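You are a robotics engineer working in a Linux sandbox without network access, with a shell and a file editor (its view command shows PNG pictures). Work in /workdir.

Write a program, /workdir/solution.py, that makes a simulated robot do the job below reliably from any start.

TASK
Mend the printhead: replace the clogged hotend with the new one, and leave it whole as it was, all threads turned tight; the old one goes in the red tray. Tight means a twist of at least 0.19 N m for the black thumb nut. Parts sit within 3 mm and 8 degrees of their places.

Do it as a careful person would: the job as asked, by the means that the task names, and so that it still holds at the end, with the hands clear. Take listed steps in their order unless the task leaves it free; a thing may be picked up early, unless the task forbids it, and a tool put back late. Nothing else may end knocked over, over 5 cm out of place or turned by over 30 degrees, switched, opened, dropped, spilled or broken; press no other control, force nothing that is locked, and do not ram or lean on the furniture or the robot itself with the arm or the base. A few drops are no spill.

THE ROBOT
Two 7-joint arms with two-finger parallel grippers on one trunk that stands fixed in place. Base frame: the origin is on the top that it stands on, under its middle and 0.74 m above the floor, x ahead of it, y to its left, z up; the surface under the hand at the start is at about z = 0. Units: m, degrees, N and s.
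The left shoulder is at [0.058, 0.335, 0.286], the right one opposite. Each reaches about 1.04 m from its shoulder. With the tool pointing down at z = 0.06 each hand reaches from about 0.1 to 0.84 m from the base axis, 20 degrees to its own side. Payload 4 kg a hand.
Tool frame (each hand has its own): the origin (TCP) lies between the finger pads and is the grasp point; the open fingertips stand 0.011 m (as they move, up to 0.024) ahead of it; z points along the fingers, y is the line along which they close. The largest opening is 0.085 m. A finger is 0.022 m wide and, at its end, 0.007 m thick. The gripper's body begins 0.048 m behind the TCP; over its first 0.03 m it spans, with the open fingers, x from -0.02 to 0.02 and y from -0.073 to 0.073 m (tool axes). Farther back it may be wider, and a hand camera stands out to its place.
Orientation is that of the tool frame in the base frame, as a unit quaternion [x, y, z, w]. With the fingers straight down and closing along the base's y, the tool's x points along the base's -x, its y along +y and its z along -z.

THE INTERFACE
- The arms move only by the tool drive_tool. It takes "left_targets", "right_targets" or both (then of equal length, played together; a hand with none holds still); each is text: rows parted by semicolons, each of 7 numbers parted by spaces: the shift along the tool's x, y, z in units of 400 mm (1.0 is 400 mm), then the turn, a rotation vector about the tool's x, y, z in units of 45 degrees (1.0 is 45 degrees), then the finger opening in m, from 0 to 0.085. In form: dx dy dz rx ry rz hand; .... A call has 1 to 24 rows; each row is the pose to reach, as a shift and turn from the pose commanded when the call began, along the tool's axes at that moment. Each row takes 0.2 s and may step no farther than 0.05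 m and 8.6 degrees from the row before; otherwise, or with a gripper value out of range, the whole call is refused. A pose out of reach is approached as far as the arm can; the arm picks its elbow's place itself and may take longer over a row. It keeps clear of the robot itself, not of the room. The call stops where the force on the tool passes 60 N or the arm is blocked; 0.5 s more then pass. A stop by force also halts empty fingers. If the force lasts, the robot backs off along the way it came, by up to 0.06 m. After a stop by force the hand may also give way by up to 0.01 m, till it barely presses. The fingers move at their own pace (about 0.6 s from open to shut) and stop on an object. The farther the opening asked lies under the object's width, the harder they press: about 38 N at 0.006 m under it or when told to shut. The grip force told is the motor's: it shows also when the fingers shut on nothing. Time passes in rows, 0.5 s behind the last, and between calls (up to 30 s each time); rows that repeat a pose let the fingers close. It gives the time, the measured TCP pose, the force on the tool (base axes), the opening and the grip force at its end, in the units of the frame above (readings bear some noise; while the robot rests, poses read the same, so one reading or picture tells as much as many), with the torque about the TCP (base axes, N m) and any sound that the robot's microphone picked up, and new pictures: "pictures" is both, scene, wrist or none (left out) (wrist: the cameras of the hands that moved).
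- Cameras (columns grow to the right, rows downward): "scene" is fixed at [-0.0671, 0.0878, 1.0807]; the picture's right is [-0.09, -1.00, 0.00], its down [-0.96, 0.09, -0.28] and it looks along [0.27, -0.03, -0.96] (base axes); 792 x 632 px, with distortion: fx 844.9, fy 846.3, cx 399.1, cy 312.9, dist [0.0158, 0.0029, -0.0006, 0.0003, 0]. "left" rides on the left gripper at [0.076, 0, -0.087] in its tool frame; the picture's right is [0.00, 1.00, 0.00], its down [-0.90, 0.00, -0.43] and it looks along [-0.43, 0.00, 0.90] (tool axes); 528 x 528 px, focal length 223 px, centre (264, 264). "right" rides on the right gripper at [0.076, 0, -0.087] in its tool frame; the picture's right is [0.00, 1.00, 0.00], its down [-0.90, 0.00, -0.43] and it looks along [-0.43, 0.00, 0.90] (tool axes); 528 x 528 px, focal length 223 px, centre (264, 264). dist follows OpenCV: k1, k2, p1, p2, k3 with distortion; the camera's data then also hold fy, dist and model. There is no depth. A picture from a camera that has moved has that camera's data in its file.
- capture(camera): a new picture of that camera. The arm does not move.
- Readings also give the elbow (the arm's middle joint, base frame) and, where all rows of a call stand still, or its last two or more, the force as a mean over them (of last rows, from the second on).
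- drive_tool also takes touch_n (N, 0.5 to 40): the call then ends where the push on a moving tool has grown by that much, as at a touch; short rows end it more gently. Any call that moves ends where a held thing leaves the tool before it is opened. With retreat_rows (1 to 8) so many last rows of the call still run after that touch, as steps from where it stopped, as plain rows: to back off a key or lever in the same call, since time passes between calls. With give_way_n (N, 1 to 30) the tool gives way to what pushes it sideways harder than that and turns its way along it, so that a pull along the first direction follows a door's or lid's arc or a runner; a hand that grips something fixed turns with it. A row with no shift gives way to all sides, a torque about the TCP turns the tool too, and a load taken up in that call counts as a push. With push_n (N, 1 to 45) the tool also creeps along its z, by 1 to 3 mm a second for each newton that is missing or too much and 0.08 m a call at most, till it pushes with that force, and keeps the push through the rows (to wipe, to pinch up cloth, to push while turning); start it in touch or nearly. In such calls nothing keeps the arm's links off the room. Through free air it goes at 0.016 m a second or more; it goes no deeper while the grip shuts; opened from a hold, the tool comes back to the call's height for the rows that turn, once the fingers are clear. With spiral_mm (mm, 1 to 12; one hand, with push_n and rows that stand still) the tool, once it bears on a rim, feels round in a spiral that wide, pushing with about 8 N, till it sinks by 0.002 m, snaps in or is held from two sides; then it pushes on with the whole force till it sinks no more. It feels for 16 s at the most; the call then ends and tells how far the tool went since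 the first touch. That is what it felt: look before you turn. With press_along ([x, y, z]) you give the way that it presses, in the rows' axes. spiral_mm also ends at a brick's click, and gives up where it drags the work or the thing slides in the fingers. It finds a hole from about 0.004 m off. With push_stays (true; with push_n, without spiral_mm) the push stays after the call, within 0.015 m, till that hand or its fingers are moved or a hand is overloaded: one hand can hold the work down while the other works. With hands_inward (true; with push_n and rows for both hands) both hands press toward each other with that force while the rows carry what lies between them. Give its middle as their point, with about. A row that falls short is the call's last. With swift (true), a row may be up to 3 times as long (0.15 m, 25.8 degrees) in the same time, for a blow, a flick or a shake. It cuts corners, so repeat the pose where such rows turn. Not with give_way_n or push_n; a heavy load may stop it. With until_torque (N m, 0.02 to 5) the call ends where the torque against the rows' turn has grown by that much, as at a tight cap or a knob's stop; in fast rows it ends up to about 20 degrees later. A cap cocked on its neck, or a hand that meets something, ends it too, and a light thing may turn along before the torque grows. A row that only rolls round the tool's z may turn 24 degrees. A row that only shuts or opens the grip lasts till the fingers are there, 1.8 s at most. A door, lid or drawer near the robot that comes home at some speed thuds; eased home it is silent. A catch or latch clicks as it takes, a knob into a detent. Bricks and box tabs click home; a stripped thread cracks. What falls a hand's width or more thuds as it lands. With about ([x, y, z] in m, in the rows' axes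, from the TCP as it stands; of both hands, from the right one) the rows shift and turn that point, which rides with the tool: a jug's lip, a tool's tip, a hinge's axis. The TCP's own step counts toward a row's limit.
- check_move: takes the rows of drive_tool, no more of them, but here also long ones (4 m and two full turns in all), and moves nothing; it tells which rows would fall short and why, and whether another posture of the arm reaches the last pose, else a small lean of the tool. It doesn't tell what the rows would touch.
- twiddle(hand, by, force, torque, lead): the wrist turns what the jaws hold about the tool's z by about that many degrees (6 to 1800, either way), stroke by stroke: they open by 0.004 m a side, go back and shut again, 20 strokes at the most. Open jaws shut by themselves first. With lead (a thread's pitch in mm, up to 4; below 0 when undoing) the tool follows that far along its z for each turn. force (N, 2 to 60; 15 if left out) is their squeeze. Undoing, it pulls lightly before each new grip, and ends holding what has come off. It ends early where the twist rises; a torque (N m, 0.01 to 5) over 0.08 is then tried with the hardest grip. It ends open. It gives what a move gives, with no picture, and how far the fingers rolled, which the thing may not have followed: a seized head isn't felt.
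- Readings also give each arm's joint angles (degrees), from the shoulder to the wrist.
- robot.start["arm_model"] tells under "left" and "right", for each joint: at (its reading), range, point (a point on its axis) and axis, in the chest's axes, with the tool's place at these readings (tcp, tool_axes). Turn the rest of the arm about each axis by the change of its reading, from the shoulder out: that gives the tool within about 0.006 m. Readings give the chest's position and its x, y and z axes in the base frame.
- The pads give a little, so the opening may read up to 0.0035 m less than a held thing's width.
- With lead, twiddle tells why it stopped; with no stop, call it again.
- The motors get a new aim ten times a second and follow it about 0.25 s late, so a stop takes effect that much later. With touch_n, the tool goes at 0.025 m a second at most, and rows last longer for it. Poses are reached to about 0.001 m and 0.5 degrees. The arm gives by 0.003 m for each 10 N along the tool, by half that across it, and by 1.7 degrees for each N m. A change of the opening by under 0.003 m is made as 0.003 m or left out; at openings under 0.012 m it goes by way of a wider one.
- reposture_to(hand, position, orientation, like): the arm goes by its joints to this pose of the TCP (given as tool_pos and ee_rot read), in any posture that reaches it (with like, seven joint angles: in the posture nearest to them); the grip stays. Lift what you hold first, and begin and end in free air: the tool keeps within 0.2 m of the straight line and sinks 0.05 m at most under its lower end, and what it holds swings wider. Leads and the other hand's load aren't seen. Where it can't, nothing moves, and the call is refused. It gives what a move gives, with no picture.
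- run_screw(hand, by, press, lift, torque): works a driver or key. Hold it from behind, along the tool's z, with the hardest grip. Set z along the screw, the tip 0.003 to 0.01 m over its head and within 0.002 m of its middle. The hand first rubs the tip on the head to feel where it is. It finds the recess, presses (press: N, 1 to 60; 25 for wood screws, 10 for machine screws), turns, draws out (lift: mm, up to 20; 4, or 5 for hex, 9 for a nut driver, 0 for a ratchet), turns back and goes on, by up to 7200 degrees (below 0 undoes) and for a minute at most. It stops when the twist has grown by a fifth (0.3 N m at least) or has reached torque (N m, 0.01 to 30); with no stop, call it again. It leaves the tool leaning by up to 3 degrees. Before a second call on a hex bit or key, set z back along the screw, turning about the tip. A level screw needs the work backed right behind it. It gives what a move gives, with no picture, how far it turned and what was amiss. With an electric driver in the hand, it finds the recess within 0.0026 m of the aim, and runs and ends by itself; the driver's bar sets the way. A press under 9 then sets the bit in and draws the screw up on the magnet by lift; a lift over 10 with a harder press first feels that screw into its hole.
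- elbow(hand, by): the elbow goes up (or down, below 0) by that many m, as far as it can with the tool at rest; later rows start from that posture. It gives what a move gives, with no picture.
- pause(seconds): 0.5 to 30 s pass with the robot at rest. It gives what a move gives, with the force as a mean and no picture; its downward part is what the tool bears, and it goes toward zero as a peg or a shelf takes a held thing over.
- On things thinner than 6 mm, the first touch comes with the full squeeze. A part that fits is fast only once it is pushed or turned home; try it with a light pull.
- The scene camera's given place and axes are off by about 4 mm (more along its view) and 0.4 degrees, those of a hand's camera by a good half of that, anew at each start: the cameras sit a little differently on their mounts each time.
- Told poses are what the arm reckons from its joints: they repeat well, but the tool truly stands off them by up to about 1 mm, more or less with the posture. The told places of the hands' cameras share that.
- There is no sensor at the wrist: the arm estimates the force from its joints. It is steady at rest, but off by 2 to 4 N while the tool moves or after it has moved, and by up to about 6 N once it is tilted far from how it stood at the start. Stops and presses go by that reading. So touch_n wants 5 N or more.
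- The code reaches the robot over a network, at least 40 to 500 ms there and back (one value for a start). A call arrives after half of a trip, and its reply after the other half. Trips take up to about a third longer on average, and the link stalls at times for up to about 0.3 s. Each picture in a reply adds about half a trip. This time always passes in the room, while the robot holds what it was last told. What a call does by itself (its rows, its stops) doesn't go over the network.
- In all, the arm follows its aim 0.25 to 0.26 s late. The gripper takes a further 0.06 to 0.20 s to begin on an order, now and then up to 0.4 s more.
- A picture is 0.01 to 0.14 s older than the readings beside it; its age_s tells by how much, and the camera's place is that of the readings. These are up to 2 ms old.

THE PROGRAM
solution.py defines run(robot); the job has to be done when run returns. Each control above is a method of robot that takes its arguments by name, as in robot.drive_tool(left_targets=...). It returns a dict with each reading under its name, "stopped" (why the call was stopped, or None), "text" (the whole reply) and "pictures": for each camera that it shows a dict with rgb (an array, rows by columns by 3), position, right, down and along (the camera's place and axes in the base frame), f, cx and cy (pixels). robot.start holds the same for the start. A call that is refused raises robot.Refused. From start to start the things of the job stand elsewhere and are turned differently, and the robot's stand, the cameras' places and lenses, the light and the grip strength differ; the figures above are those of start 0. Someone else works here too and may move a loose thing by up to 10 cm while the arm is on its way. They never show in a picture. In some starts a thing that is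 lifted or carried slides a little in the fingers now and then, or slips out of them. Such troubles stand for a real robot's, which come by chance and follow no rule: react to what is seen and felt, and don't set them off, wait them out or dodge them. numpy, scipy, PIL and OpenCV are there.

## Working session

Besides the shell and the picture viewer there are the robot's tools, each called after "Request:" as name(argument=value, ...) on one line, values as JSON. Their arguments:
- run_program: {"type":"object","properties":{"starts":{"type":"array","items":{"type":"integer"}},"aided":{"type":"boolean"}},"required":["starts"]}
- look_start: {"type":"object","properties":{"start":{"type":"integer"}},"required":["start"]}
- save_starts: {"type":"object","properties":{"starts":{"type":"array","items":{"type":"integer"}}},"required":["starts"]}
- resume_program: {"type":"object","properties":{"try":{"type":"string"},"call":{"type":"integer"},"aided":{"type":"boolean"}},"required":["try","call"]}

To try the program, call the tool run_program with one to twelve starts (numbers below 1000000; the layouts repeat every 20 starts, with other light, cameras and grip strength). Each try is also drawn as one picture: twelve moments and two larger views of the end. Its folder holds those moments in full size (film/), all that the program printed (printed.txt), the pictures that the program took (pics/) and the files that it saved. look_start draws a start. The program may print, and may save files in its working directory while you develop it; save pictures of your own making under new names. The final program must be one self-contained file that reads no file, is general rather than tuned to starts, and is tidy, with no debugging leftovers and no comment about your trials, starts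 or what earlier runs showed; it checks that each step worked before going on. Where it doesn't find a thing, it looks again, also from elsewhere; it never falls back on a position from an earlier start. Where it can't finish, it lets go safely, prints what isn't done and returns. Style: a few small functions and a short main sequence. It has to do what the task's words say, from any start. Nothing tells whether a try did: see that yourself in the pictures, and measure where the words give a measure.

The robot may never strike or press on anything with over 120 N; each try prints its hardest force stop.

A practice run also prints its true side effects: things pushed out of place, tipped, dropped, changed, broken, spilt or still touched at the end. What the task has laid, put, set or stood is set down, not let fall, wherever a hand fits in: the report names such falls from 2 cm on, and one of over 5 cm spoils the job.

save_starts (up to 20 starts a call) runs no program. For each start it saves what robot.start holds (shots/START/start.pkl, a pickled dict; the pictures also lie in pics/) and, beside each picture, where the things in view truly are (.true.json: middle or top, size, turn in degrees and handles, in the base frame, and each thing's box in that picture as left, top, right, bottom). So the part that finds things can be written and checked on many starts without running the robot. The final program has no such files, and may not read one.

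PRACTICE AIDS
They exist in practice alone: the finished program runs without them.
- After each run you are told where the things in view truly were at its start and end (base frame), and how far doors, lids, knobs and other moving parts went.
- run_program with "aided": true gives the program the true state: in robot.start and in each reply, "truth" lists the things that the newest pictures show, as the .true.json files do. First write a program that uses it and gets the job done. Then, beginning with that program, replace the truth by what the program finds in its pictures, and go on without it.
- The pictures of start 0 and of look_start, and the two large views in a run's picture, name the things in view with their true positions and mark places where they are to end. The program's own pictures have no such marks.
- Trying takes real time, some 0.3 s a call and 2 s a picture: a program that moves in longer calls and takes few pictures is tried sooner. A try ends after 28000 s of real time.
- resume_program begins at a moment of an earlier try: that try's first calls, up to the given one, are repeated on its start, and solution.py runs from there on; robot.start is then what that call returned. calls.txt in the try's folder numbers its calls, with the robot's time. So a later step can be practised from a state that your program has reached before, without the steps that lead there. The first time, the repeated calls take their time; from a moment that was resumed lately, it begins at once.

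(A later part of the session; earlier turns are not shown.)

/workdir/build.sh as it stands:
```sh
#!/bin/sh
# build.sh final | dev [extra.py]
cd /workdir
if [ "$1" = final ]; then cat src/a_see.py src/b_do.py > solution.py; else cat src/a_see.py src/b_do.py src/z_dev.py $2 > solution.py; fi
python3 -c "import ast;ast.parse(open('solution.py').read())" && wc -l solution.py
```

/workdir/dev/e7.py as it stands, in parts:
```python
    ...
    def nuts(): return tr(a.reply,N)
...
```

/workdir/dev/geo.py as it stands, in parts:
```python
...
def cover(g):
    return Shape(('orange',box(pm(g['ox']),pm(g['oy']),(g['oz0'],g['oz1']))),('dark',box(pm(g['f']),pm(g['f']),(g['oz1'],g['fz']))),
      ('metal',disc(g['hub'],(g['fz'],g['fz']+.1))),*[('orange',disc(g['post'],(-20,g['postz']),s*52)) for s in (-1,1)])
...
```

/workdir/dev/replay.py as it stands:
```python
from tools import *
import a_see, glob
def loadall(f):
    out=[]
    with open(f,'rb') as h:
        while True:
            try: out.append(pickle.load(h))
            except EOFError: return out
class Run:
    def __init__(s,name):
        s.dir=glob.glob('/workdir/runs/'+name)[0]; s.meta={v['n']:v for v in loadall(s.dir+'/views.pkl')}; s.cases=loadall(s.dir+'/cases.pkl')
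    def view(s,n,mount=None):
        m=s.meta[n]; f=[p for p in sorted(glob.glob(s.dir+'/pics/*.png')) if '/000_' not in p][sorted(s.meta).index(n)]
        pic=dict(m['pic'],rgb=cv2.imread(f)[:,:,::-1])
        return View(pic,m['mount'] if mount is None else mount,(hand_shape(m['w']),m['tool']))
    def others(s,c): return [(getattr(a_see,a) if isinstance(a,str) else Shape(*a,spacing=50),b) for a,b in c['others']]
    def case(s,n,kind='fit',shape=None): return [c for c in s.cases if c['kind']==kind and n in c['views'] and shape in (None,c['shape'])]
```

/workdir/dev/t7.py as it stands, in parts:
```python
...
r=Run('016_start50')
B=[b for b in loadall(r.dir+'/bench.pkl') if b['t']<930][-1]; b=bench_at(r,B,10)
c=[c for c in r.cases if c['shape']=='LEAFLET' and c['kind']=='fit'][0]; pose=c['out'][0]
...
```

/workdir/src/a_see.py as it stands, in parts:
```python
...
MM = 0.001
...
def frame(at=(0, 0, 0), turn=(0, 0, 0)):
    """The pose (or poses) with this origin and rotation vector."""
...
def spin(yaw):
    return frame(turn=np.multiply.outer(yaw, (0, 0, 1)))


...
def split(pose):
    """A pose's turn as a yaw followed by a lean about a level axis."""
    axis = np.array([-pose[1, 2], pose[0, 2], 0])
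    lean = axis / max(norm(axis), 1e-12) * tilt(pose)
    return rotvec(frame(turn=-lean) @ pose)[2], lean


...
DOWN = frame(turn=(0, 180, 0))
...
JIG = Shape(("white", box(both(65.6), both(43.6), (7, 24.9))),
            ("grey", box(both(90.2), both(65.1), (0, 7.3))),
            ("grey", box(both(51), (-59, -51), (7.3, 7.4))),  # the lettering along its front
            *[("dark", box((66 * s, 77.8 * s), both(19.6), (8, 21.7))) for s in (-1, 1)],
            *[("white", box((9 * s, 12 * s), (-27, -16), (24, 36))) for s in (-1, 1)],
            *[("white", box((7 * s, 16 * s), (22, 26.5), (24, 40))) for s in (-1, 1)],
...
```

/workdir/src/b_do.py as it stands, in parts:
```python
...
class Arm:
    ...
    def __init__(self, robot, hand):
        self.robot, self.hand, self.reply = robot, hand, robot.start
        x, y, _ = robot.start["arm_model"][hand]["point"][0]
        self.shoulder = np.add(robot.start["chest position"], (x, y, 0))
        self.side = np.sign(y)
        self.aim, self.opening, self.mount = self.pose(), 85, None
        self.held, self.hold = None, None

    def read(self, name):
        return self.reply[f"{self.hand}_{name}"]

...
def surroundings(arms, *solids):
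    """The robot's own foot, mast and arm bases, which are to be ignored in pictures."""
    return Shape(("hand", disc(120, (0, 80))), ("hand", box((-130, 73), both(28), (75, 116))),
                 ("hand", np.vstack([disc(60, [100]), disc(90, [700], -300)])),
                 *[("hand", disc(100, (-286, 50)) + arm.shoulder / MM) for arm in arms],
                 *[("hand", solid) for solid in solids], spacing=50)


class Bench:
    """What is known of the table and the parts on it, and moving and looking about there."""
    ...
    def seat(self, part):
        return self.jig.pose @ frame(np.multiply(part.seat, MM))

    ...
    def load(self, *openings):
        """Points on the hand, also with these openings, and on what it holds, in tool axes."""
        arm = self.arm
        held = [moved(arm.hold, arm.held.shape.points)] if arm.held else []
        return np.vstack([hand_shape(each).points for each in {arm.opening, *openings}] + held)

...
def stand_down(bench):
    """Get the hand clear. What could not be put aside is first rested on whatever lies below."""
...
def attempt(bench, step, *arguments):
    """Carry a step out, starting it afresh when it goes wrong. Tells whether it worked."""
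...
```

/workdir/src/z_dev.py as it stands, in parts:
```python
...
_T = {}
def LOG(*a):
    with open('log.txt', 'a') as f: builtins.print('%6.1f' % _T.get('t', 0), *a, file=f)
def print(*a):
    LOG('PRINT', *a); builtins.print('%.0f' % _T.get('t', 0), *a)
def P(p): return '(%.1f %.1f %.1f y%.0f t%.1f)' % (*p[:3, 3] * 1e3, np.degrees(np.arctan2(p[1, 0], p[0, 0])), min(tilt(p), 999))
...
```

```bash
cd /workdir && ./build.sh final && python3 -m pyflakes solution.py 2>&1 | head
```

```text
1167 solution.py
python3.13: No module named pyflakes
```

Request:
run_program(starts=[100,101,102,103,104,105,106,107,108,109,110,111])

```text
start 100: the program ran to its end; ended at 1604 s after 368 calls; force stops 0; side effects: none; picture: runs/019_start100/film.png
truly, at the start (base frame, m): new hotend middle [0.254, 0.028, 0.011], turned 58.0 degrees; fan cover middle [0.23, 0.2, 0.046], turned -90.0 degrees; black thumb nut middle [0.23, 0.252, 0.069], turned -90.0 degrees; black thumb nut middle [0.23, 0.148, 0.069], turned -90.0 degrees; clogged hotend middle [0.229, 0.2, 0.037], turned -90.0 degrees; head scrap top [0.24, -0.15, 0.004], turned -90.0 degrees; magnifying glass middle [0.58, 0.72, 0.009], turned -75.0 degrees; leaflet middle [0.468, 0.251, 0.133], turned -79.0 degrees; red tray middle [0.24, -0.15, 0.014], turned -90.0 degrees
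truly, at the end (base frame, m): new hotend middle [0.229, 0.2, 0.037], turned -90.0 degrees; fan cover middle [0.23, 0.2, 0.046], turned -90.0 degrees; black thumb nut middle [0.23, 0.252, 0.069], turned 24.0 degrees; black thumb nut middle [0.23, 0.148, 0.069], turned -107.0 degrees; clogged hotend middle [0.243, -0.149, 0.015], turned 135.0 degrees; head scrap top [0.24, -0.15, 0.004], turned -90.0 degrees; red tray middle [0.24, -0.15, 0.014], turned -90.0 degrees
Trouble: the fan cover left the fingers.
The printhead is mended.

start 101: the program ran to its end; ended at 1682 s after 410 calls; force stops 0; side effects: none; picture: runs/019_start101/film.png
truly, at the start (base frame, m): new hotend middle [0.339, -0.045, 0.011], turned 34.0 degrees; fan cover middle [0.233, -0.05, 0.046], turned -45.0 degrees; black thumb nut middle [0.197, -0.013, 0.069], turned -45.0 degrees; black thumb nut middle [0.27, -0.086, 0.069], turned -45.0 degrees; clogged hotend middle [0.233, -0.05, 0.037], turned -45.0 degrees; head scrap top [0.404, -0.139, 0.004], turned -137.0 degrees; leaflet middle [0.478, 0.088, 0.133], turned -34.0 degrees; red tray middle [0.404, -0.139, 0.014], turned -137.0 degrees
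truly, at the end (base frame, m): new hotend middle [0.232, -0.05, 0.037], turned -45.0 degrees; fan cover middle [0.234, -0.05, 0.046], turned -45.0 degrees; black thumb nut middle [0.197, -0.013, 0.069], turned 45.0 degrees; black thumb nut middle [0.27, -0.086, 0.069], turned -71.0 degrees; clogged hotend middle [0.414, -0.136, 0.015], turned 15.0 degrees; head scrap top [0.404, -0.139, 0.004], turned -137.0 degrees
Trouble: the clogged hotend left the fingers.
The printhead is mended.

start 102: the program ran to its end; ended at 1573 s after 366 calls; force stops 0; side effects: none; picture: runs/019_start102/film.png
truly, at the start (base frame, m): new hotend middle [0.297, -0.015, 0.011], turned -58.0 degrees; fan cover middle [0.23, 0.2, 0.046], turned -90.0 degrees; black thumb nut middle [0.23, 0.252, 0.069], turned -90.0 degrees; black thumb nut middle [0.23, 0.148, 0.069], turned -90.0 degrees; clogged hotend middle [0.229, 0.2, 0.037], turned -90.0 degrees; head scrap top [0.24, -0.15, 0.004], turned -90.0 degrees; leaflet middle [0.444, 0.338, 0.133], turned -83.0 degrees; magnifying glass middle [0.58, 0.72, 0.009], turned -75.0 degrees; red tray middle [0.24, -0.15, 0.014], turned -90.0 degrees
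truly, at the end (base frame, m): new hotend middle [0.229, 0.2, 0.037], turned -89.0 degrees; fan cover middle [0.23, 0.2, 0.046], turned -90.0 degrees; black thumb nut middle [0.23, 0.252, 0.069], turned -105.0 degrees; black thumb nut middle [0.23, 0.148, 0.069], turned -110.0 degrees; clogged hotend middle [0.242, -0.147, 0.015], turned 134.0 degrees; head scrap top [0.24, -0.15, 0.004], turned -90.0 degrees; red tray middle [0.24, -0.15, 0.014], turned -90.0 degrees
Trouble: the fan cover left the fingers.
Trouble: the thumb nut is not where it should be.
The printhead is mended.

start 103: the program ran to its end; ended at 1537 s after 343 calls; force stops 0; side effects: none; picture: runs/019_start103/film.png
truly, at the start (base frame, m): new hotend middle [0.405, -0.187, 0.011], turned -145.0 degrees; fan cover middle [0.233, -0.05, 0.046], turned -45.0 degrees; black thumb nut middle [0.197, -0.013, 0.069], turned -45.0 degrees; black thumb nut middle [0.27, -0.086, 0.069], turned -45.0 degrees; clogged hotend middle [0.233, -0.05, 0.037], turned -45.0 degrees; head scrap top [0.488, -0.29, 0.004], turned -45.0 degrees; leaflet middle [0.464, 0.085, 0.133], turned -57.0 degrees; red tray middle [0.488, -0.29, 0.014], turned -45.0 degrees
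truly, at the end (base frame, m): new hotend middle [0.232, -0.05, 0.037], turned -45.0 degrees; fan cover middle [0.234, -0.049, 0.046], turned -45.0 degrees; black thumb nut middle [0.197, -0.013, 0.069], turned -27.0 degrees; black thumb nut middle [0.27, -0.086, 0.069], turned -90.0 degrees; clogged hotend middle [0.487, -0.29, 0.015], turned -90.0 degrees; head scrap top [0.488, -0.29, 0.004], turned -45.0 degrees
The printhead is mended.

start 104: the program ran to its end; ended at 1285 s after 425 calls; force stops 0; side effects: none; picture: runs/019_start104/film.png
truly, at the start (base frame, m): new hotend middle [0.154, 0.136, 0.011], turned -154.0 degrees; fan cover middle [0.375, 0.191, 0.046], turned -135.0 degrees; black thumb nut middle [0.411, 0.228, 0.069], turned -135.0 degrees; black thumb nut middle [0.338, 0.154, 0.069], turned -135.0 degrees; clogged hotend middle [0.374, 0.192, 0.037], turned -135.0 degrees; head scrap top [0.134, -0.064, 0.004], turned -135.0 degrees; leaflet middle [0.488, 0.015, 0.133], turned -152.0 degrees; red tray middle [0.134, -0.064, 0.014], turned -135.0 degrees
truly, at the end (base frame, m): new hotend middle [0.374, 0.192, 0.037], turned -135.0 degrees; fan cover middle [0.244, 0.328, 0.02], turned -165.0 degrees; black thumb nut middle [0.251, 0.109, 0.007], turned 165.0 degrees; black thumb nut middle [0.22, 0.21, 0.007], turned -179.0 degrees; clogged hotend middle [0.136, -0.063, 0.015], turned 179.0 degrees; head scrap top [0.134, -0.064, 0.004], turned -135.0 degrees
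Trouble: the fan cover is not where it should be.
Trouble: the fingers met something.
Trouble: the fingers met something.
Trouble: the arm was held up on its way.
Trouble: the arm was held up on its way.
Trouble: the hand met something.
Trouble: the arm was held up on its way.
Trouble: the hand met something.
Trouble: the hand was held down.
Trouble: the hand was held down.
Trouble: the hand was held down.
Trouble: the arm was held up on its way.
Trouble: the arm was held up on its way.
Trouble: the arm was held up on its way.
Trouble: the arm was held up on its way.
Trouble: the hand was held down.
Trouble: the arm was held up on its way.
Trouble: the arm was held up on its way.
Trouble: the hand was held down.
Trouble: the arm was held up on its way.
Not done: put the fan cover back; screw a thumb nut on tight; screw a thumb nut on tight.

start 105: the program ran to its end; ended at 1468 s after 349 calls; force stops 0; side effects: none; picture: runs/019_start105/film.png
truly, at the start (base frame, m): new hotend middle [0.295, 0.04, 0.011], turned 127.0 degrees; fan cover middle [0.375, 0.191, 0.046], turned -135.0 degrees; black thumb nut middle [0.411, 0.228, 0.069], turned -135.0 degrees; black thumb nut middle [0.338, 0.154, 0.069], turned -135.0 degrees; clogged hotend middle [0.374, 0.192, 0.037], turned -135.0 degrees; head scrap top [0.148, 0.062, 0.004], turned -94.0 degrees; leaflet middle [0.602, 0.011, 0.133], turned -142.0 degrees; red tray middle [0.148, 0.062, 0.014], turned -94.0 degrees
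truly, at the end (base frame, m): new hotend middle [0.374, 0.192, 0.037], turned -134.0 degrees; fan cover middle [0.375, 0.191, 0.046], turned -135.0 degrees; black thumb nut middle [0.411, 0.228, 0.069], turned -107.0 degrees; black thumb nut middle [0.338, 0.154, 0.069], turned -73.0 degrees; clogged hotend middle [0.147, 0.063, 0.015], turned -180.0 degrees; head scrap top [0.148, 0.062, 0.004], turned -94.0 degrees; calculator middle [0.234, -0.431, 0.01], turned -131.0 degrees; red tray middle [0.148, 0.062, 0.014], turned -94.0 degrees
The printhead is mended.

start 106: the program ran to its end; ended at 1610 s after 437 calls; force stops 0; side effects: none; picture: runs/019_start106/film.png
truly, at the start (base frame, m): new hotend middle [0.228, 0.422, 0.011], turned 108.0 degrees; fan cover middle [0.28, 0.25, 0.046], turned -90.0 degrees; black thumb nut middle [0.28, 0.302, 0.069], turned -90.0 degrees; black thumb nut middle [0.28, 0.198, 0.069], turned -90.0 degrees; clogged hotend middle [0.279, 0.25, 0.037], turned -90.0 degrees; head scrap top [0.29, -0.1, 0.004], turned -90.0 degrees; leaflet middle [0.52, 0.186, 0.133], turned -92.0 degrees; magnifying glass middle [0.63, 0.77, 0.009], turned -75.0 degrees; red tray middle [0.29, -0.1, 0.014], turned -90.0 degrees
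truly, at the end (base frame, m): new hotend middle [0.279, 0.25, 0.037], turned -90.0 degrees; fan cover middle [0.28, 0.251, 0.046], turned -90.0 degrees; black thumb nut middle [0.28, 0.302, 0.069], turned 11.0 degrees; black thumb nut middle [0.28, 0.198, 0.069], turned -162.0 degrees; clogged hotend middle [0.291, -0.101, 0.015], turned 0.0 degrees; head scrap top [0.29, -0.1, 0.004], turned -90.0 degrees; red tray middle [0.29, -0.1, 0.014], turned -90.0 degrees
Trouble: the fan cover left the fingers.
Trouble: the clogged hotend left the fingers.
The printhead is mended.

start 107: the program ran to its end; ended at 1471 s after 338 calls; force stops 0; side effects: none; picture: runs/019_start107/film.png
truly, at the start (base frame, m): new hotend middle [0.328, -0.021, 0.011], turned -11.0 degrees; fan cover middle [0.28, 0.2, 0.046], turned -90.0 degrees; black thumb nut middle [0.28, 0.252, 0.069], turned -90.0 degrees; black thumb nut middle [0.28, 0.148, 0.069], turned -90.0 degrees; clogged hotend middle [0.279, 0.2, 0.037], turned -90.0 degrees; head scrap top [0.29, -0.15, 0.004], turned -90.0 degrees; leaflet middle [0.563, 0.173, 0.133], turned -92.0 degrees; red tray middle [0.29, -0.15, 0.014], turned -90.0 degrees
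truly, at the end (base frame, m): new hotend middle [0.278, 0.2, 0.037], turned -90.0 degrees; fan cover middle [0.281, 0.2, 0.046], turned -90.0 degrees; black thumb nut middle [0.28, 0.252, 0.069], turned 35.0 degrees; black thumb nut middle [0.28, 0.148, 0.069], turned -164.0 degrees; clogged hotend middle [0.288, -0.151, 0.015], turned 136.0 degrees; head scrap top [0.29, -0.15, 0.004], turned -90.0 degrees; red tray middle [0.29, -0.15, 0.014], turned -90.0 degrees
The printhead is mended.

start 108: the program ran to its end; ended at 1396 s after 335 calls; force stops 0; side effects: none; picture: runs/019_start108/film.png
truly, at the start (base frame, m): new hotend middle [0.277, 0.017, 0.011], turned -10.0 degrees; fan cover middle [0.28, 0.2, 0.046], turned -90.0 degrees; black thumb nut middle [0.28, 0.252, 0.069], turned -90.0 degrees; black thumb nut middle [0.28, 0.148, 0.069], turned -90.0 degrees; clogged hotend middle [0.279, 0.2, 0.037], turned -90.0 degrees; head scrap top [0.29, -0.15, 0.004], turned -90.0 degrees; leaflet middle [0.52, 0.278, 0.133], turned -86.0 degrees; red tray middle [0.29, -0.15, 0.014], turned -90.0 degrees
truly, at the end (base frame, m): new hotend middle [0.279, 0.2, 0.037], turned -90.0 degrees; fan cover middle [0.28, 0.201, 0.046], turned -90.0 degrees; black thumb nut middle [0.28, 0.252, 0.069], turned -26.0 degrees; black thumb nut middle [0.28, 0.148, 0.069], turned -138.0 degrees; clogged hotend middle [0.289, -0.151, 0.015], turned 135.0 degrees; head scrap top [0.29, -0.15, 0.004], turned -90.0 degrees; red tray middle [0.29, -0.15, 0.014], turned -90.0 degrees
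The printhead is mended.

start 109: the program ran to its end; ended at 1578 s after 451 calls; force stops 0; side effects: none; picture: runs/019_start109/film.png
truly, at the start (base frame, m): new hotend middle [0.36, 0.035, 0.011], turned -8.0 degrees; fan cover middle [0.304, 0.12, 0.046], turned -135.0 degrees; black thumb nut middle [0.341, 0.157, 0.069], turned -135.0 degrees; black thumb nut middle [0.267, 0.084, 0.069], turned -135.0 degrees; clogged hotend middle [0.303, 0.121, 0.037], turned -135.0 degrees; head scrap top [0.209, -0.05, 0.004], turned 43.0 degrees; leaflet middle [0.59, 0.038, 0.133], turned -141.0 degrees; red tray middle [0.209, -0.05, 0.014], turned 43.0 degrees
truly, at the end (base frame, m): new hotend middle [0.303, 0.122, 0.037], turned -135.0 degrees; fan cover middle [0.304, 0.121, 0.046], turned -135.0 degrees; black thumb nut middle [0.341, 0.157, 0.069], turned -172.0 degrees; black thumb nut middle [0.267, 0.084, 0.069], turned -127.0 degrees; clogged hotend middle [0.208, -0.05, 0.015], turned 165.0 degrees; head scrap top [0.209, -0.05, 0.004], turned 43.0 degrees; red tray middle [0.209, -0.05, 0.014], turned 43.0 degrees
Trouble: the new hotend left the fingers.
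Trouble: the thumb nut has shifted in the fingers.
The printhead is mended.

start 110: the program ran to its end; ended at 1851 s after 543 calls; force stops 0; side effects: none; picture: runs/019_start110/film.png
truly, at the start (base frame, m): new hotend middle [0.219, 0.205, 0.011], turned -81.0 degrees; fan cover middle [0.375, 0.191, 0.046], turned -135.0 degrees; black thumb nut middle [0.411, 0.228, 0.069], turned -135.0 degrees; black thumb nut middle [0.338, 0.154, 0.069], turned -135.0 degrees; clogged hotend middle [0.374, 0.192, 0.037], turned -135.0 degrees; head scrap top [0.171, 0.067, 0.004], turned -51.0 degrees; leaflet middle [0.542, 0.054, 0.133], turned -142.0 degrees; red tray middle [0.171, 0.067, 0.014], turned -51.0 degrees
truly, at the end (base frame, m): new hotend middle [0.373, 0.192, 0.037], turned -135.0 degrees; fan cover middle [0.375, 0.19, 0.046], turned -135.0 degrees; black thumb nut middle [0.411, 0.228, 0.069], turned 123.0 degrees; black thumb nut middle [0.338, 0.154, 0.069], turned -101.0 degrees; clogged hotend middle [0.172, 0.067, 0.015], turned 165.0 degrees; head scrap top [0.171, 0.067, 0.004], turned -51.0 degrees; calculator middle [0.234, -0.431, 0.01], turned -131.0 degrees; red tray middle [0.171, 0.067, 0.014], turned -51.0 degrees
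Trouble: the fan cover left the fingers.
Trouble: the thumb nut has shifted in the fingers.
Trouble: the thumb nut has shifted in the fingers.
The printhead is mended.

start 111: the program ran to its end; ended at 1448 s after 344 calls; force stops 0; side effects: none; picture: runs/019_start111/film.png
truly, at the start (base frame, m): new hotend middle [0.212, -0.028, 0.011], turned -47.0 degrees; fan cover middle [0.23, 0.2, 0.046], turned -90.0 degrees; black thumb nut middle [0.23, 0.252, 0.069], turned -90.0 degrees; black thumb nut middle [0.23, 0.148, 0.069], turned -90.0 degrees; clogged hotend middle [0.229, 0.2, 0.037], turned -90.0 degrees; head scrap top [0.24, -0.15, 0.004], turned -90.0 degrees; leaflet middle [0.489, 0.108, 0.133], turned -75.0 degrees; red tray middle [0.24, -0.15, 0.014], turned -90.0 degrees
truly, at the end (base frame, m): new hotend middle [0.229, 0.2, 0.037], turned -90.0 degrees; fan cover middle [0.23, 0.2, 0.046], turned -90.0 degrees; black thumb nut middle [0.23, 0.252, 0.069], turned 11.0 degrees; black thumb nut middle [0.23, 0.148, 0.069], turned -138.0 degrees; clogged hotend middle [0.24, -0.15, 0.015], turned 135.0 degrees; head scrap top [0.24, -0.15, 0.004], turned -90.0 degrees; red tray middle [0.24, -0.15, 0.014], turned -90.0 degrees
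The printhead is mended.
```

View /workdir/runs/019_start104/film.png

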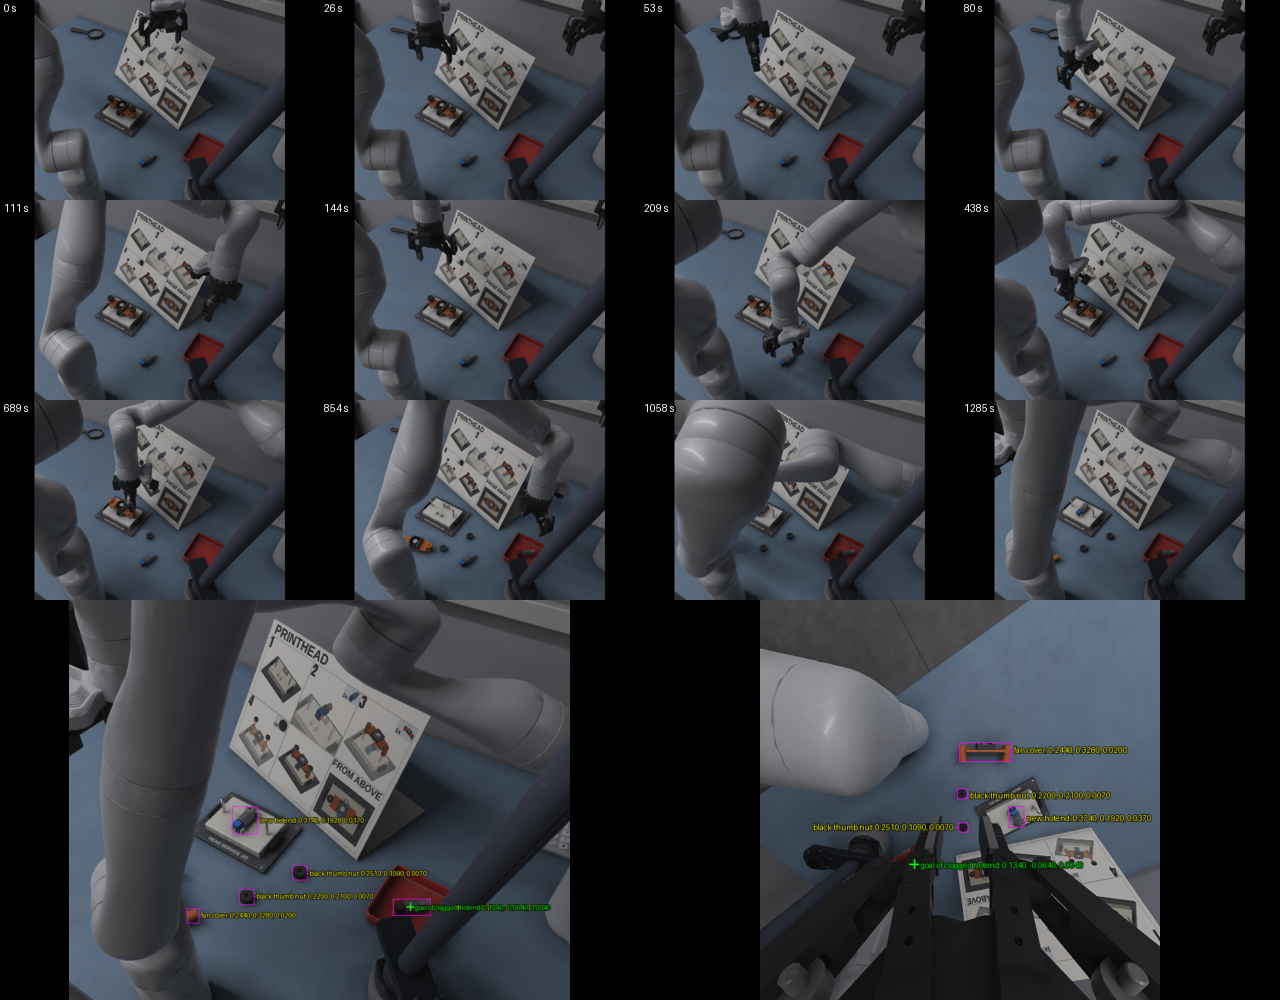

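```bash
cd /workdir; ls runs/019_start104; sed -n '1,3p;300,303p' runs/019_start104/calls.txt | cut -c1-300
```

```text
calls.txt
film
film.png
pics
printed.txt
solution.py
1 4.3 s drive_tool
2 7.4 s drive_tool
3 8.4 s drive_tool
300 1023.7 s drive_tool
301 1025.3 s drive_tool
302 1026.3 s reposture_to
303 1026.4 s capture
```

```bash
cd /workdir && cp solution.py dev/final_v1.py && ./build.sh dev
```

```text
1259 solution.py
```

Request:
run_program(starts=[104,110,109], aided=true)

```text
start 104: the program ran to its end; ended at 1462 s after 360 calls; force stops 0; side effects: none; picture: runs/020_start104/film.png
truly, at the start (base frame, m): new hotend middle [0.154, 0.136, 0.011], turned -154.0 degrees; fan cover middle [0.375, 0.191, 0.046], turned -135.0 degrees; black thumb nut middle [0.411, 0.228, 0.069], turned -135.0 degrees; black thumb nut middle [0.338, 0.154, 0.069], turned -135.0 degrees; clogged hotend middle [0.374, 0.192, 0.037], turned -135.0 degrees; head scrap top [0.134, -0.064, 0.004], turned -135.0 degrees; leaflet middle [0.488, 0.015, 0.133], turned -152.0 degrees; red tray middle [0.134, -0.064, 0.014], turned -135.0 degrees
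truly, at the end (base frame, m): new hotend middle [0.374, 0.191, 0.037], turned -135.0 degrees; fan cover middle [0.375, 0.191, 0.046], turned -135.0 degrees; black thumb nut middle [0.411, 0.228, 0.069], turned -155.0 degrees; black thumb nut middle [0.338, 0.154, 0.069], turned -126.0 degrees; clogged hotend middle [0.135, -0.062, 0.015], turned 180.0 degrees; head scrap top [0.134, -0.064, 0.004], turned -135.0 degrees; red tray middle [0.134, -0.064, 0.014], turned -135.0 degrees
1462 The printhead is mended.

start 110: the program ran to its end; ended at 1601 s after 411 calls; force stops 0; side effects: none; picture: runs/020_start110/film.png
truly, at the start (base frame, m): new hotend middle [0.219, 0.205, 0.011], turned -81.0 degrees; fan cover middle [0.375, 0.191, 0.046], turned -135.0 degrees; black thumb nut middle [0.411, 0.228, 0.069], turned -135.0 degrees; black thumb nut middle [0.338, 0.154, 0.069], turned -135.0 degrees; clogged hotend middle [0.374, 0.192, 0.037], turned -135.0 degrees; head scrap top [0.171, 0.067, 0.004], turned -51.0 degrees; leaflet middle [0.542, 0.054, 0.133], turned -142.0 degrees; red tray middle [0.171, 0.067, 0.014], turned -51.0 degrees
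truly, at the end (base frame, m): new hotend middle [0.375, 0.192, 0.037], turned -135.0 degrees; fan cover middle [0.375, 0.191, 0.046], turned -135.0 degrees; black thumb nut middle [0.411, 0.228, 0.069], turned -109.0 degrees; black thumb nut middle [0.338, 0.154, 0.069], turned -153.0 degrees; clogged hotend middle [0.173, 0.067, 0.015], turned 165.0 degrees; head scrap top [0.171, 0.067, 0.004], turned -51.0 degrees; calculator middle [0.234, -0.431, 0.01], turned -131.0 degrees; red tray middle [0.171, 0.067, 0.014], turned -51.0 degrees
1306 Trouble: the thumb nut is not where it should be.
1601 The printhead is mended.

start 109: the program ran to its end; ended at 1439 s after 351 calls; force stops 0; side effects: none; picture: runs/020_start109/film.png
truly, at the start (base frame, m): new hotend middle [0.36, 0.035, 0.011], turned -8.0 degrees; fan cover middle [0.304, 0.12, 0.046], turned -135.0 degrees; black thumb nut middle [0.341, 0.157, 0.069], turned -135.0 degrees; black thumb nut middle [0.267, 0.084, 0.069], turned -135.0 degrees; clogged hotend middle [0.303, 0.121, 0.037], turned -135.0 degrees; head scrap top [0.209, -0.05, 0.004], turned 43.0 degrees; leaflet middle [0.59, 0.038, 0.133], turned -141.0 degrees; red tray middle [0.209, -0.05, 0.014], turned 43.0 degrees
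truly, at the end (base frame, m): new hotend middle [0.303, 0.121, 0.037], turned -135.0 degrees; fan cover middle [0.304, 0.121, 0.046], turned -135.0 degrees; black thumb nut middle [0.341, 0.157, 0.069], turned -106.0 degrees; black thumb nut middle [0.267, 0.084, 0.069], turned -123.0 degrees; clogged hotend middle [0.208, -0.05, 0.015], turned 165.0 degrees; head scrap top [0.209, -0.05, 0.004], turned 43.0 degrees; red tray middle [0.209, -0.05, 0.014], turned 43.0 degrees
1439 The printhead is mended.
```

```bash
cd /workdir/runs/019_start104 && awk '$1>=225{printf "%s:%s:%s ",$1,$2,substr($4,1,3)}' calls.txt; echo; ls pics | tail -30 | tr '\n' ' '; ls film
```

```text
225:881.9:dri 226:884.9:dri 227:886.0:dri 228:886.0:cap 229:886.4:che 230:887.3:dri 231:888.9:dri 232:888.9:cap 233:892.0:dri 234:893.5:dri 235:895.2:dri 236:899.6:dri 237:900.5:dri 238:900.5:cap 239:901.7:dri 240:901.8:cap 241:902.8:dri 242:905.3:dri 243:906.7:dri 244:908.0:dri 245:909.2:dri 246:910.5:dri 247:912.5:dri 248:913.6:rep 249:913.7:cap 250:920.3:rep 251:920.3:cap 252:926.8:rep 253:926.8:cap 254:930.3:dri 255:930.4:che 256:931.7:dri 257:935.5:dri 258:936.2:dri 259:936.3:cap 260:938.0:dri 261:939.0:dri 262:942.4:dri 263:943.1:dri 264:944.2:rep 265:944.3:cap 266:950.9:rep 267:950.9:cap 268:957.3:rep 269:957.4:cap 270:960.9:dri 271:963.5:dri 272:965.1:dri 273:966.1:rep 274:966.2:cap 275:972.7:rep 276:972.8:cap 277:979.3:rep 278:979.3:cap 279:985.5:che 280:986.8:dri 281:990.4:dri 282:991.1:dri 283:991.2:cap 284:991.5:che 285:992.3:dri 286:993.2:dri 287:995.0:dri 288:995.0:cap 289:996.8:dri 290:998.5:dri 291:999.8:dri 292:1003.5:dri 293:1004.2:dri 294:1005.2:rep 295:1005.2:cap 296:1011.7:rep 297:1011.8:cap 298:1018.2:rep 299:1018.2:cap 300:1023.7:dri 301:1025.3:dri 302:1026.3:rep 303:1026.4:cap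 304:1032.9:rep 305:1033.0:cap 306:1039.4:rep 307:1039.5:cap 308:1045.4:che 309:1046.9:dri 310:1050.3:dri 311:1051.0:dri 312:1051.1:cap 313:1051.4:che 314:1052.4:dri 315:1053.3:dri 316:1055.1:dri 317:1055.1:cap 318:1057.7:dri 319:1059.3:dri 320:1060.4:dri 321:1064.0:dri 322:1064.7:dri 323:1065.5:rep 324:1065.6:cap 325:1072.0:rep 326:1072.1:cap 327:1078.5:rep 328:1078.6:cap 329:1082.2:dri 330:1086.5:dri 331:1091.8:dri 332:1093.2:dri 333:1095.6:rep 334:1095.6:cap 335:1101.4:rep 336:1101.4:cap 337:1108.1:rep 338:1108.2:cap 339:1116.5:dri 340:1120.0:dri 341:1124.0:dri 342:1124.2:che 343:1125.8:dri 344:1131.1:dri 345:1132.1:dri 346:1133.2:dri 347:1133.2:cap 348:1133.6:che 349:1139.1:dri 350:1140.5:dri 351:1140.5:cap 352:1143.7:dri 353:1144.8:dri 354:1145.1:che 355:1146.5:dri 356:1150.1:dri 357:1152.7:dri 358:1153.9:dri 359:1155.2:dri 360:1157.1:dri 361:1158.4:dri 362:1161.5:dri 363:1162.9:elb 364:1164.0:rep 365:1164.1:cap 366:1170.5:rep 367:1170.6:cap 368:1177.2:rep 369:1177.3:cap 370:1183.4:che 371:1185.0:dri 372:1190.3:dri 373:1191.2:dri 374:1191.3:che 375:1193.5:dri 376:1195.4:dri 377:1195.5:che 378:1198.6:dri 379:1199.8:elb 380:1205.2:dri 381:1210.5:dri 382:1211.9:dri 383:1211.9:cap 384:1212.3:che 385:1217.7:dri 386:1223.0:dri 387:1225.0:dri 388:1226.3:dri 389:1231.7:dri 390:1231.8:che 391:1242.3:dri 392:1243.3:dri 393:1247.2:dri 394:1247.3:che 395:1248.8:dri 396:1251.6:elb 397:1256.1:dri 398:1256.3:che 399:1261.0:dri 400:1261.1:che 401:1262.5:dri 402:1263.8:dri 403:1265.2:dri 404:1266.5:dri 405:1268.3:dri 406:1269.0:dri 407:1270.5:dri 408:1271.2:dri 409:1272.0:dri 410:1272.9:dri 411:1273.7:dri 412:1274.4:dri 413:1275.4:dri 414:1276.1:dri 415:1276.9:dri 416:1277.6:dri 417:1278.6:dri 418:1279.3:dri 419:1280.1:dri 420:1281.1:dri 421:1281.8:dri 422:1282.6:dri 423:1283.3:dri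 424:1284.3:dri 425:1285.0:dri 
347_right.json 347_right.png 352_right.json 352_right.png 357_right.json 357_right.png 365_right.json 365_right.png 367_right.json 367_right.png 369_right.json 369_right.png 375_left.json 375_left.png 377_left.json 377_left.png 379_left.json 379_left.png 389_right.json 389_right.png 393_right.json 393_right.png 407_right.json 407_right.png 409_right.json 409_right.png 412_right.json 412_right.png 426_right.json 426_right.png 00_0s.png
01_26s.png
02_53s.png
03_80s.png
04_111s.png
05_144s.png
06_209s.png
07_438s.png
08_689s.png
09_854s.png
10_1058s.png
11_1285s.png
```

```bash
cd /workdir/runs/019_start104 && python3 -c "
import cv2,glob,numpy as np
f=sorted(glob.glob('film/*'))[-3:]
cv2.imwrite('/workdir/v/f104.png',np.hstack([cv2.resize(cv2.imread(x),None,fx=.7,fy=.7) for x in f]))"
```

```text
(no output)
```

View /workdir/v/f104.png

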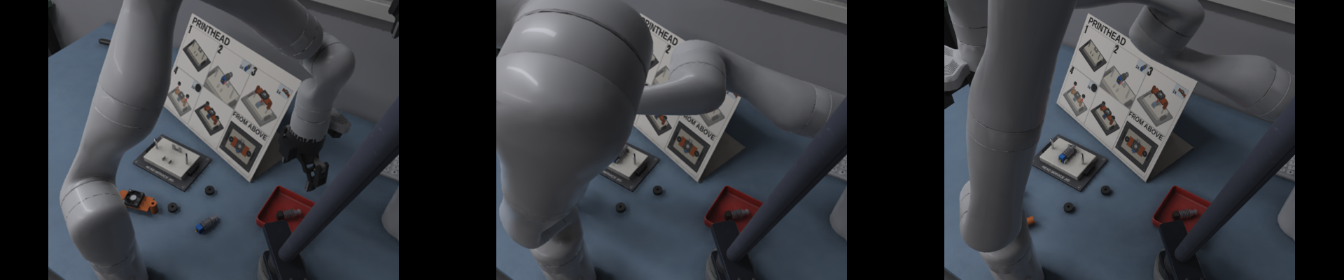

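```bash
cd /workdir/dev && cat > t9.py <<'EOF'
from tools import *
import json,glob
d='/workdir/runs/'+sys.argv[1]; lo=int(sys.argv[2])
calls=[l.split() for l in open(d+'/calls.txt')]; caps=[c for c in calls if c[3]=='capture']
fs=[f for f in sorted(glob.glob(d+'/pics/*.json')) if '/000_' not in f]
C=np.eye(4); C[:3,:3]=np.array([[0,1,0],[-.902,0,-.432],[-.432,0,.902]]).T; C[:3,3]=(.076,0,-.087)
for c,f in zip(caps,fs):
    if int(c[0])<lo: continue
    j=json.load(open(f)); P=np.eye(4); P[:3,:3]=np.array([j['right'],j['down'],j['along']]).T; P[:3,3]=j['position']; T=P@inv(C)
    print(c[0],c[1],f.split('/')[-1][:-5],np.int32(T[:3,3]*1e3),'yaw %.0f'%split(T@DOWN)[0],'z',np.round(T[:3,2],2))
EOF
python3 t9.py 019_start104 249
```

```text
249 913.7 287_right [373 195 129] yaw -6 z [-0.  0. -1.]
251 920.3 289_right [373 195 130] yaw -121 z [ 0.  0. -1.]
253 926.8 291_right [373 195 130] yaw 124 z [ 0. -0. -1.]
259 936.3 297_right [247 300  92] yaw -120 z [ 0.  0. -1.]
265 944.3 303_right [228 240 280] yaw 138 z [ 0.01  0.   -1.  ]
267 950.9 306_right [228 240 280] yaw -107 z [ 0.01  0.   -1.  ]
269 957.4 308_right [229 240 280] yaw 8 z [ 0. -0. -1.]
274 966.2 313_right [243 315  92] yaw 9 z [-0. -0. -1.]
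276 972.8 315_right [244 315  93] yaw -106 z [ 0. -0. -1.]
278 979.3 317_right [243 314  92] yaw 139 z [ 0.  0. -1.]
283 991.2 322_right [240 340  74] yaw -117 z [ 0. -0. -1.]
288 995.0 327_right [240 340  54] yaw -117 z [ 0. -0. -1.]
295 1005.2 335_right [229 240 280] yaw 138 z [ 0. -0. -1.]
297 1011.8 337_right [228 240 281] yaw -107 z [ 0. -0. -1.]
299 1018.2 339_right [228 240 280] yaw 8 z [ 0.  0. -1.]
303 1026.4 343_right [238 315  94] yaw 9 z [ 0. -0. -1.]
305 1033.0 345_right [239 314  94] yaw -106 z [ 0. -0. -1.]
307 1039.5 347_right [238 315  94] yaw 139 z [ 0.  0. -1.]
312 1051.1 352_right [241 340  74] yaw -117 z [ 0.01  0.   -1.  ]
317 1055.1 357_right [240 340  54] yaw -117 z [ 0.01  0.   -1.  ]
324 1065.6 365_right [228 240 280] yaw 139 z [ 0. -0. -1.]
326 1072.1 367_right [229 239 280] yaw -107 z [ 0. -0. -1.]
328 1078.6 369_right [228 240 280] yaw 8 z [ 0.  0. -1.]
334 1095.6 375_left [330 404  83] yaw -50 z [-0.    0.01 -1.  ]
336 1101.4 377_left [330 404  83] yaw -165 z [ 0.  0. -1.]
338 1108.2 379_left [331 404  83] yaw 81 z [ 0. -0. -1.]
347 1133.2 389_right [274 337  78] yaw -15 z [-0.16  0.04 -0.99]
351 1140.5 393_right [268 340  57] yaw 165 z [-0.16  0.04 -0.99]
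365 1164.1 407_right [248 300 109] yaw 138 z [ 0.01 -0.   -1.  ]
367 1170.6 409_right [248 300 110] yaw -107 z [ 0. -0. -1.]
369 1177.3 412_right [249 300 110] yaw 8 z [-0.  0. -1.]
383 1211.9 426_right [194 302  81] yaw -76 z [-0.01  0.07 -1.  ]
```

```bash
cd /workdir && cat > dev/mkres.py <<'EOF'
# mkres.py RUN_WITH_BENCH TIME LAYOUT 'body'
from replay import *
import base64,zlib
r=Run(sys.argv[1]); B=[b for b in loadall(r.dir+'/bench.pkl') if b['t']<float(sys.argv[2])][-1]
st=pickle.load(open(f'/workdir/shots/{sys.argv[3]}/start.pkl','rb')); B['arm_model']=st['arm_model']
fs=[p for p in sorted(glob.glob(r.dir+'/pics/*.png')) if '/000_' not in p]
B['mounts']={f.split('_')[-1][:-4]:r.meta[n]['mount'] for f,n in zip(fs,sorted(r.meta))}
open('/workdir/src/x_res.py','w').write('''
import base64, zlib
_B = pickle.loads(zlib.decompress(base64.b64decode(%r)))
def resumed(robot, hand):
    robot.start.setdefault('arm_model', _B['arm_model']); _T['t'] = robot.start['t']
    LOG(robot.start['text']); b = Bench(robot)
    b.room, b.wall, b.jig.shape = _B['room'] / 500, _B['wall'], JIG
    b.surroundings = surroundings(b.arms, _B['sur'][-1][1])
    for p, (q, k) in zip(b.parts, _B['parts']): p.pose, p.known = q, True
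    for a in b.arms: a.mount = _B['mounts'].get(a.hand); a.opening = round(min(85, a.read('grip_width') / MM))
    if hand == 'left': b.arm, b.idle = b.idle, b.arm
    return b
def put(p, x, y, z, yaw): p.pose = frame((x, y, z)) @ spin(yaw)
''' % base64.b64encode(zlib.compress(pickle.dumps(B))))
EOF
cd dev && python3 mkres.py 020_start104 1000 4 && cd .. && cat > src/x_r1.py <<'EOF'
def MAIN(robot):
    b = resumed(robot, 'right')
    put(b.nuts[0], .22, .21, .007, 0); put(b.nuts[1], .251, .109, .007, 0); put(b.old, .136, -.063, .015, 179); b.new.pose = b.seat(b.new)
    put(b.cover, .247, .3, .02, -120); b.cover.known = False
    print(attempt(b, put_on, b.cover, 50 * MM)); stand_down(b)
EOF
./build.sh dev "src/x_res.py src/x_r1.py"
```

```text
1277 solution.py
```

Request:
resume_program(try="019_start104", call=258, aided=true)

```text
start 104: the program crashed; ended at 936 s after 0 calls; force stops 0; side effects: none; picture: runs/021_start104/film.png
truly, at the start (base frame, m): new hotend middle [0.154, 0.136, 0.011], turned -154.0 degrees; fan cover middle [0.375, 0.191, 0.046], turned -135.0 degrees; black thumb nut middle [0.411, 0.228, 0.069], turned -135.0 degrees; black thumb nut middle [0.338, 0.154, 0.069], turned -135.0 degrees; clogged hotend middle [0.374, 0.192, 0.037], turned -135.0 degrees; head scrap top [0.134, -0.064, 0.004], turned -135.0 degrees; leaflet middle [0.488, 0.015, 0.133], turned -152.0 degrees; red tray middle [0.134, -0.064, 0.014], turned -135.0 degrees
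truly, at the end (base frame, m): new hotend middle [0.374, 0.192, 0.037], turned -135.0 degrees; fan cover middle [0.268, 0.389, 0.02], turned -117.0 degrees; black thumb nut middle [0.251, 0.109, 0.007], turned 165.0 degrees; black thumb nut middle [0.22, 0.21, 0.007], turned -179.0 degrees; clogged hotend middle [0.136, -0.063, 0.015], turned 179.0 degrees; head scrap top [0.134, -0.064, 0.004], turned -135.0 degrees; leaflet middle [0.488, 0.015, 0.133], turned -152.0 degrees; red tray middle [0.134, -0.064, 0.014], turned -135.0 degrees
Traceback (most recent call last):
  File "solution.py", line 1256, in run
    _T['rng'] = np.random.default_rng(int(robot.start['pictures']['scene']['rgb'].sum()))
                                          ~~~~~~~~~~~~~~~~~~~~~~~^^^^^^^^^
KeyError: 'scene'
```

```bash
cd /workdir && sed -i "s/int(robot.start\['pictures'\]\['scene'\]\['rgb'\].sum())/sum(int(p['rgb'].sum()) for p in robot.start['pictures'].values())/" src/z_dev.py && ./build.sh dev "src/x_res.py src/x_r1.py"
```

```text
1277 solution.py
```

Request:
resume_program(try="019_start104", call=258, aided=true)

```text
start 104: the program ran to its end; ended at 1107 s after 84 calls; force stops 0; side effects: none; picture: runs/022_start104/film.png
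truly, at the start (base frame, m): new hotend middle [0.154, 0.136, 0.011], turned -154.0 degrees; fan cover middle [0.375, 0.191, 0.046], turned -135.0 degrees; black thumb nut middle [0.411, 0.228, 0.069], turned -135.0 degrees; black thumb nut middle [0.338, 0.154, 0.069], turned -135.0 degrees; clogged hotend middle [0.374, 0.192, 0.037], turned -135.0 degrees; head scrap top [0.134, -0.064, 0.004], turned -135.0 degrees; leaflet middle [0.488, 0.015, 0.133], turned -152.0 degrees; red tray middle [0.134, -0.064, 0.014], turned -135.0 degrees
truly, at the end (base frame, m): new hotend middle [0.374, 0.192, 0.037], turned -135.0 degrees; fan cover middle [0.375, 0.191, 0.046], turned -135.0 degrees; black thumb nut middle [0.251, 0.109, 0.007], turned 165.0 degrees; black thumb nut middle [0.22, 0.21, 0.007], turned -179.0 degrees; clogged hotend middle [0.136, -0.063, 0.015], turned 179.0 degrees; head scrap top [0.134, -0.064, 0.004], turned -135.0 degrees; red tray middle [0.134, -0.064, 0.014], turned -135.0 degrees
1100 True
```

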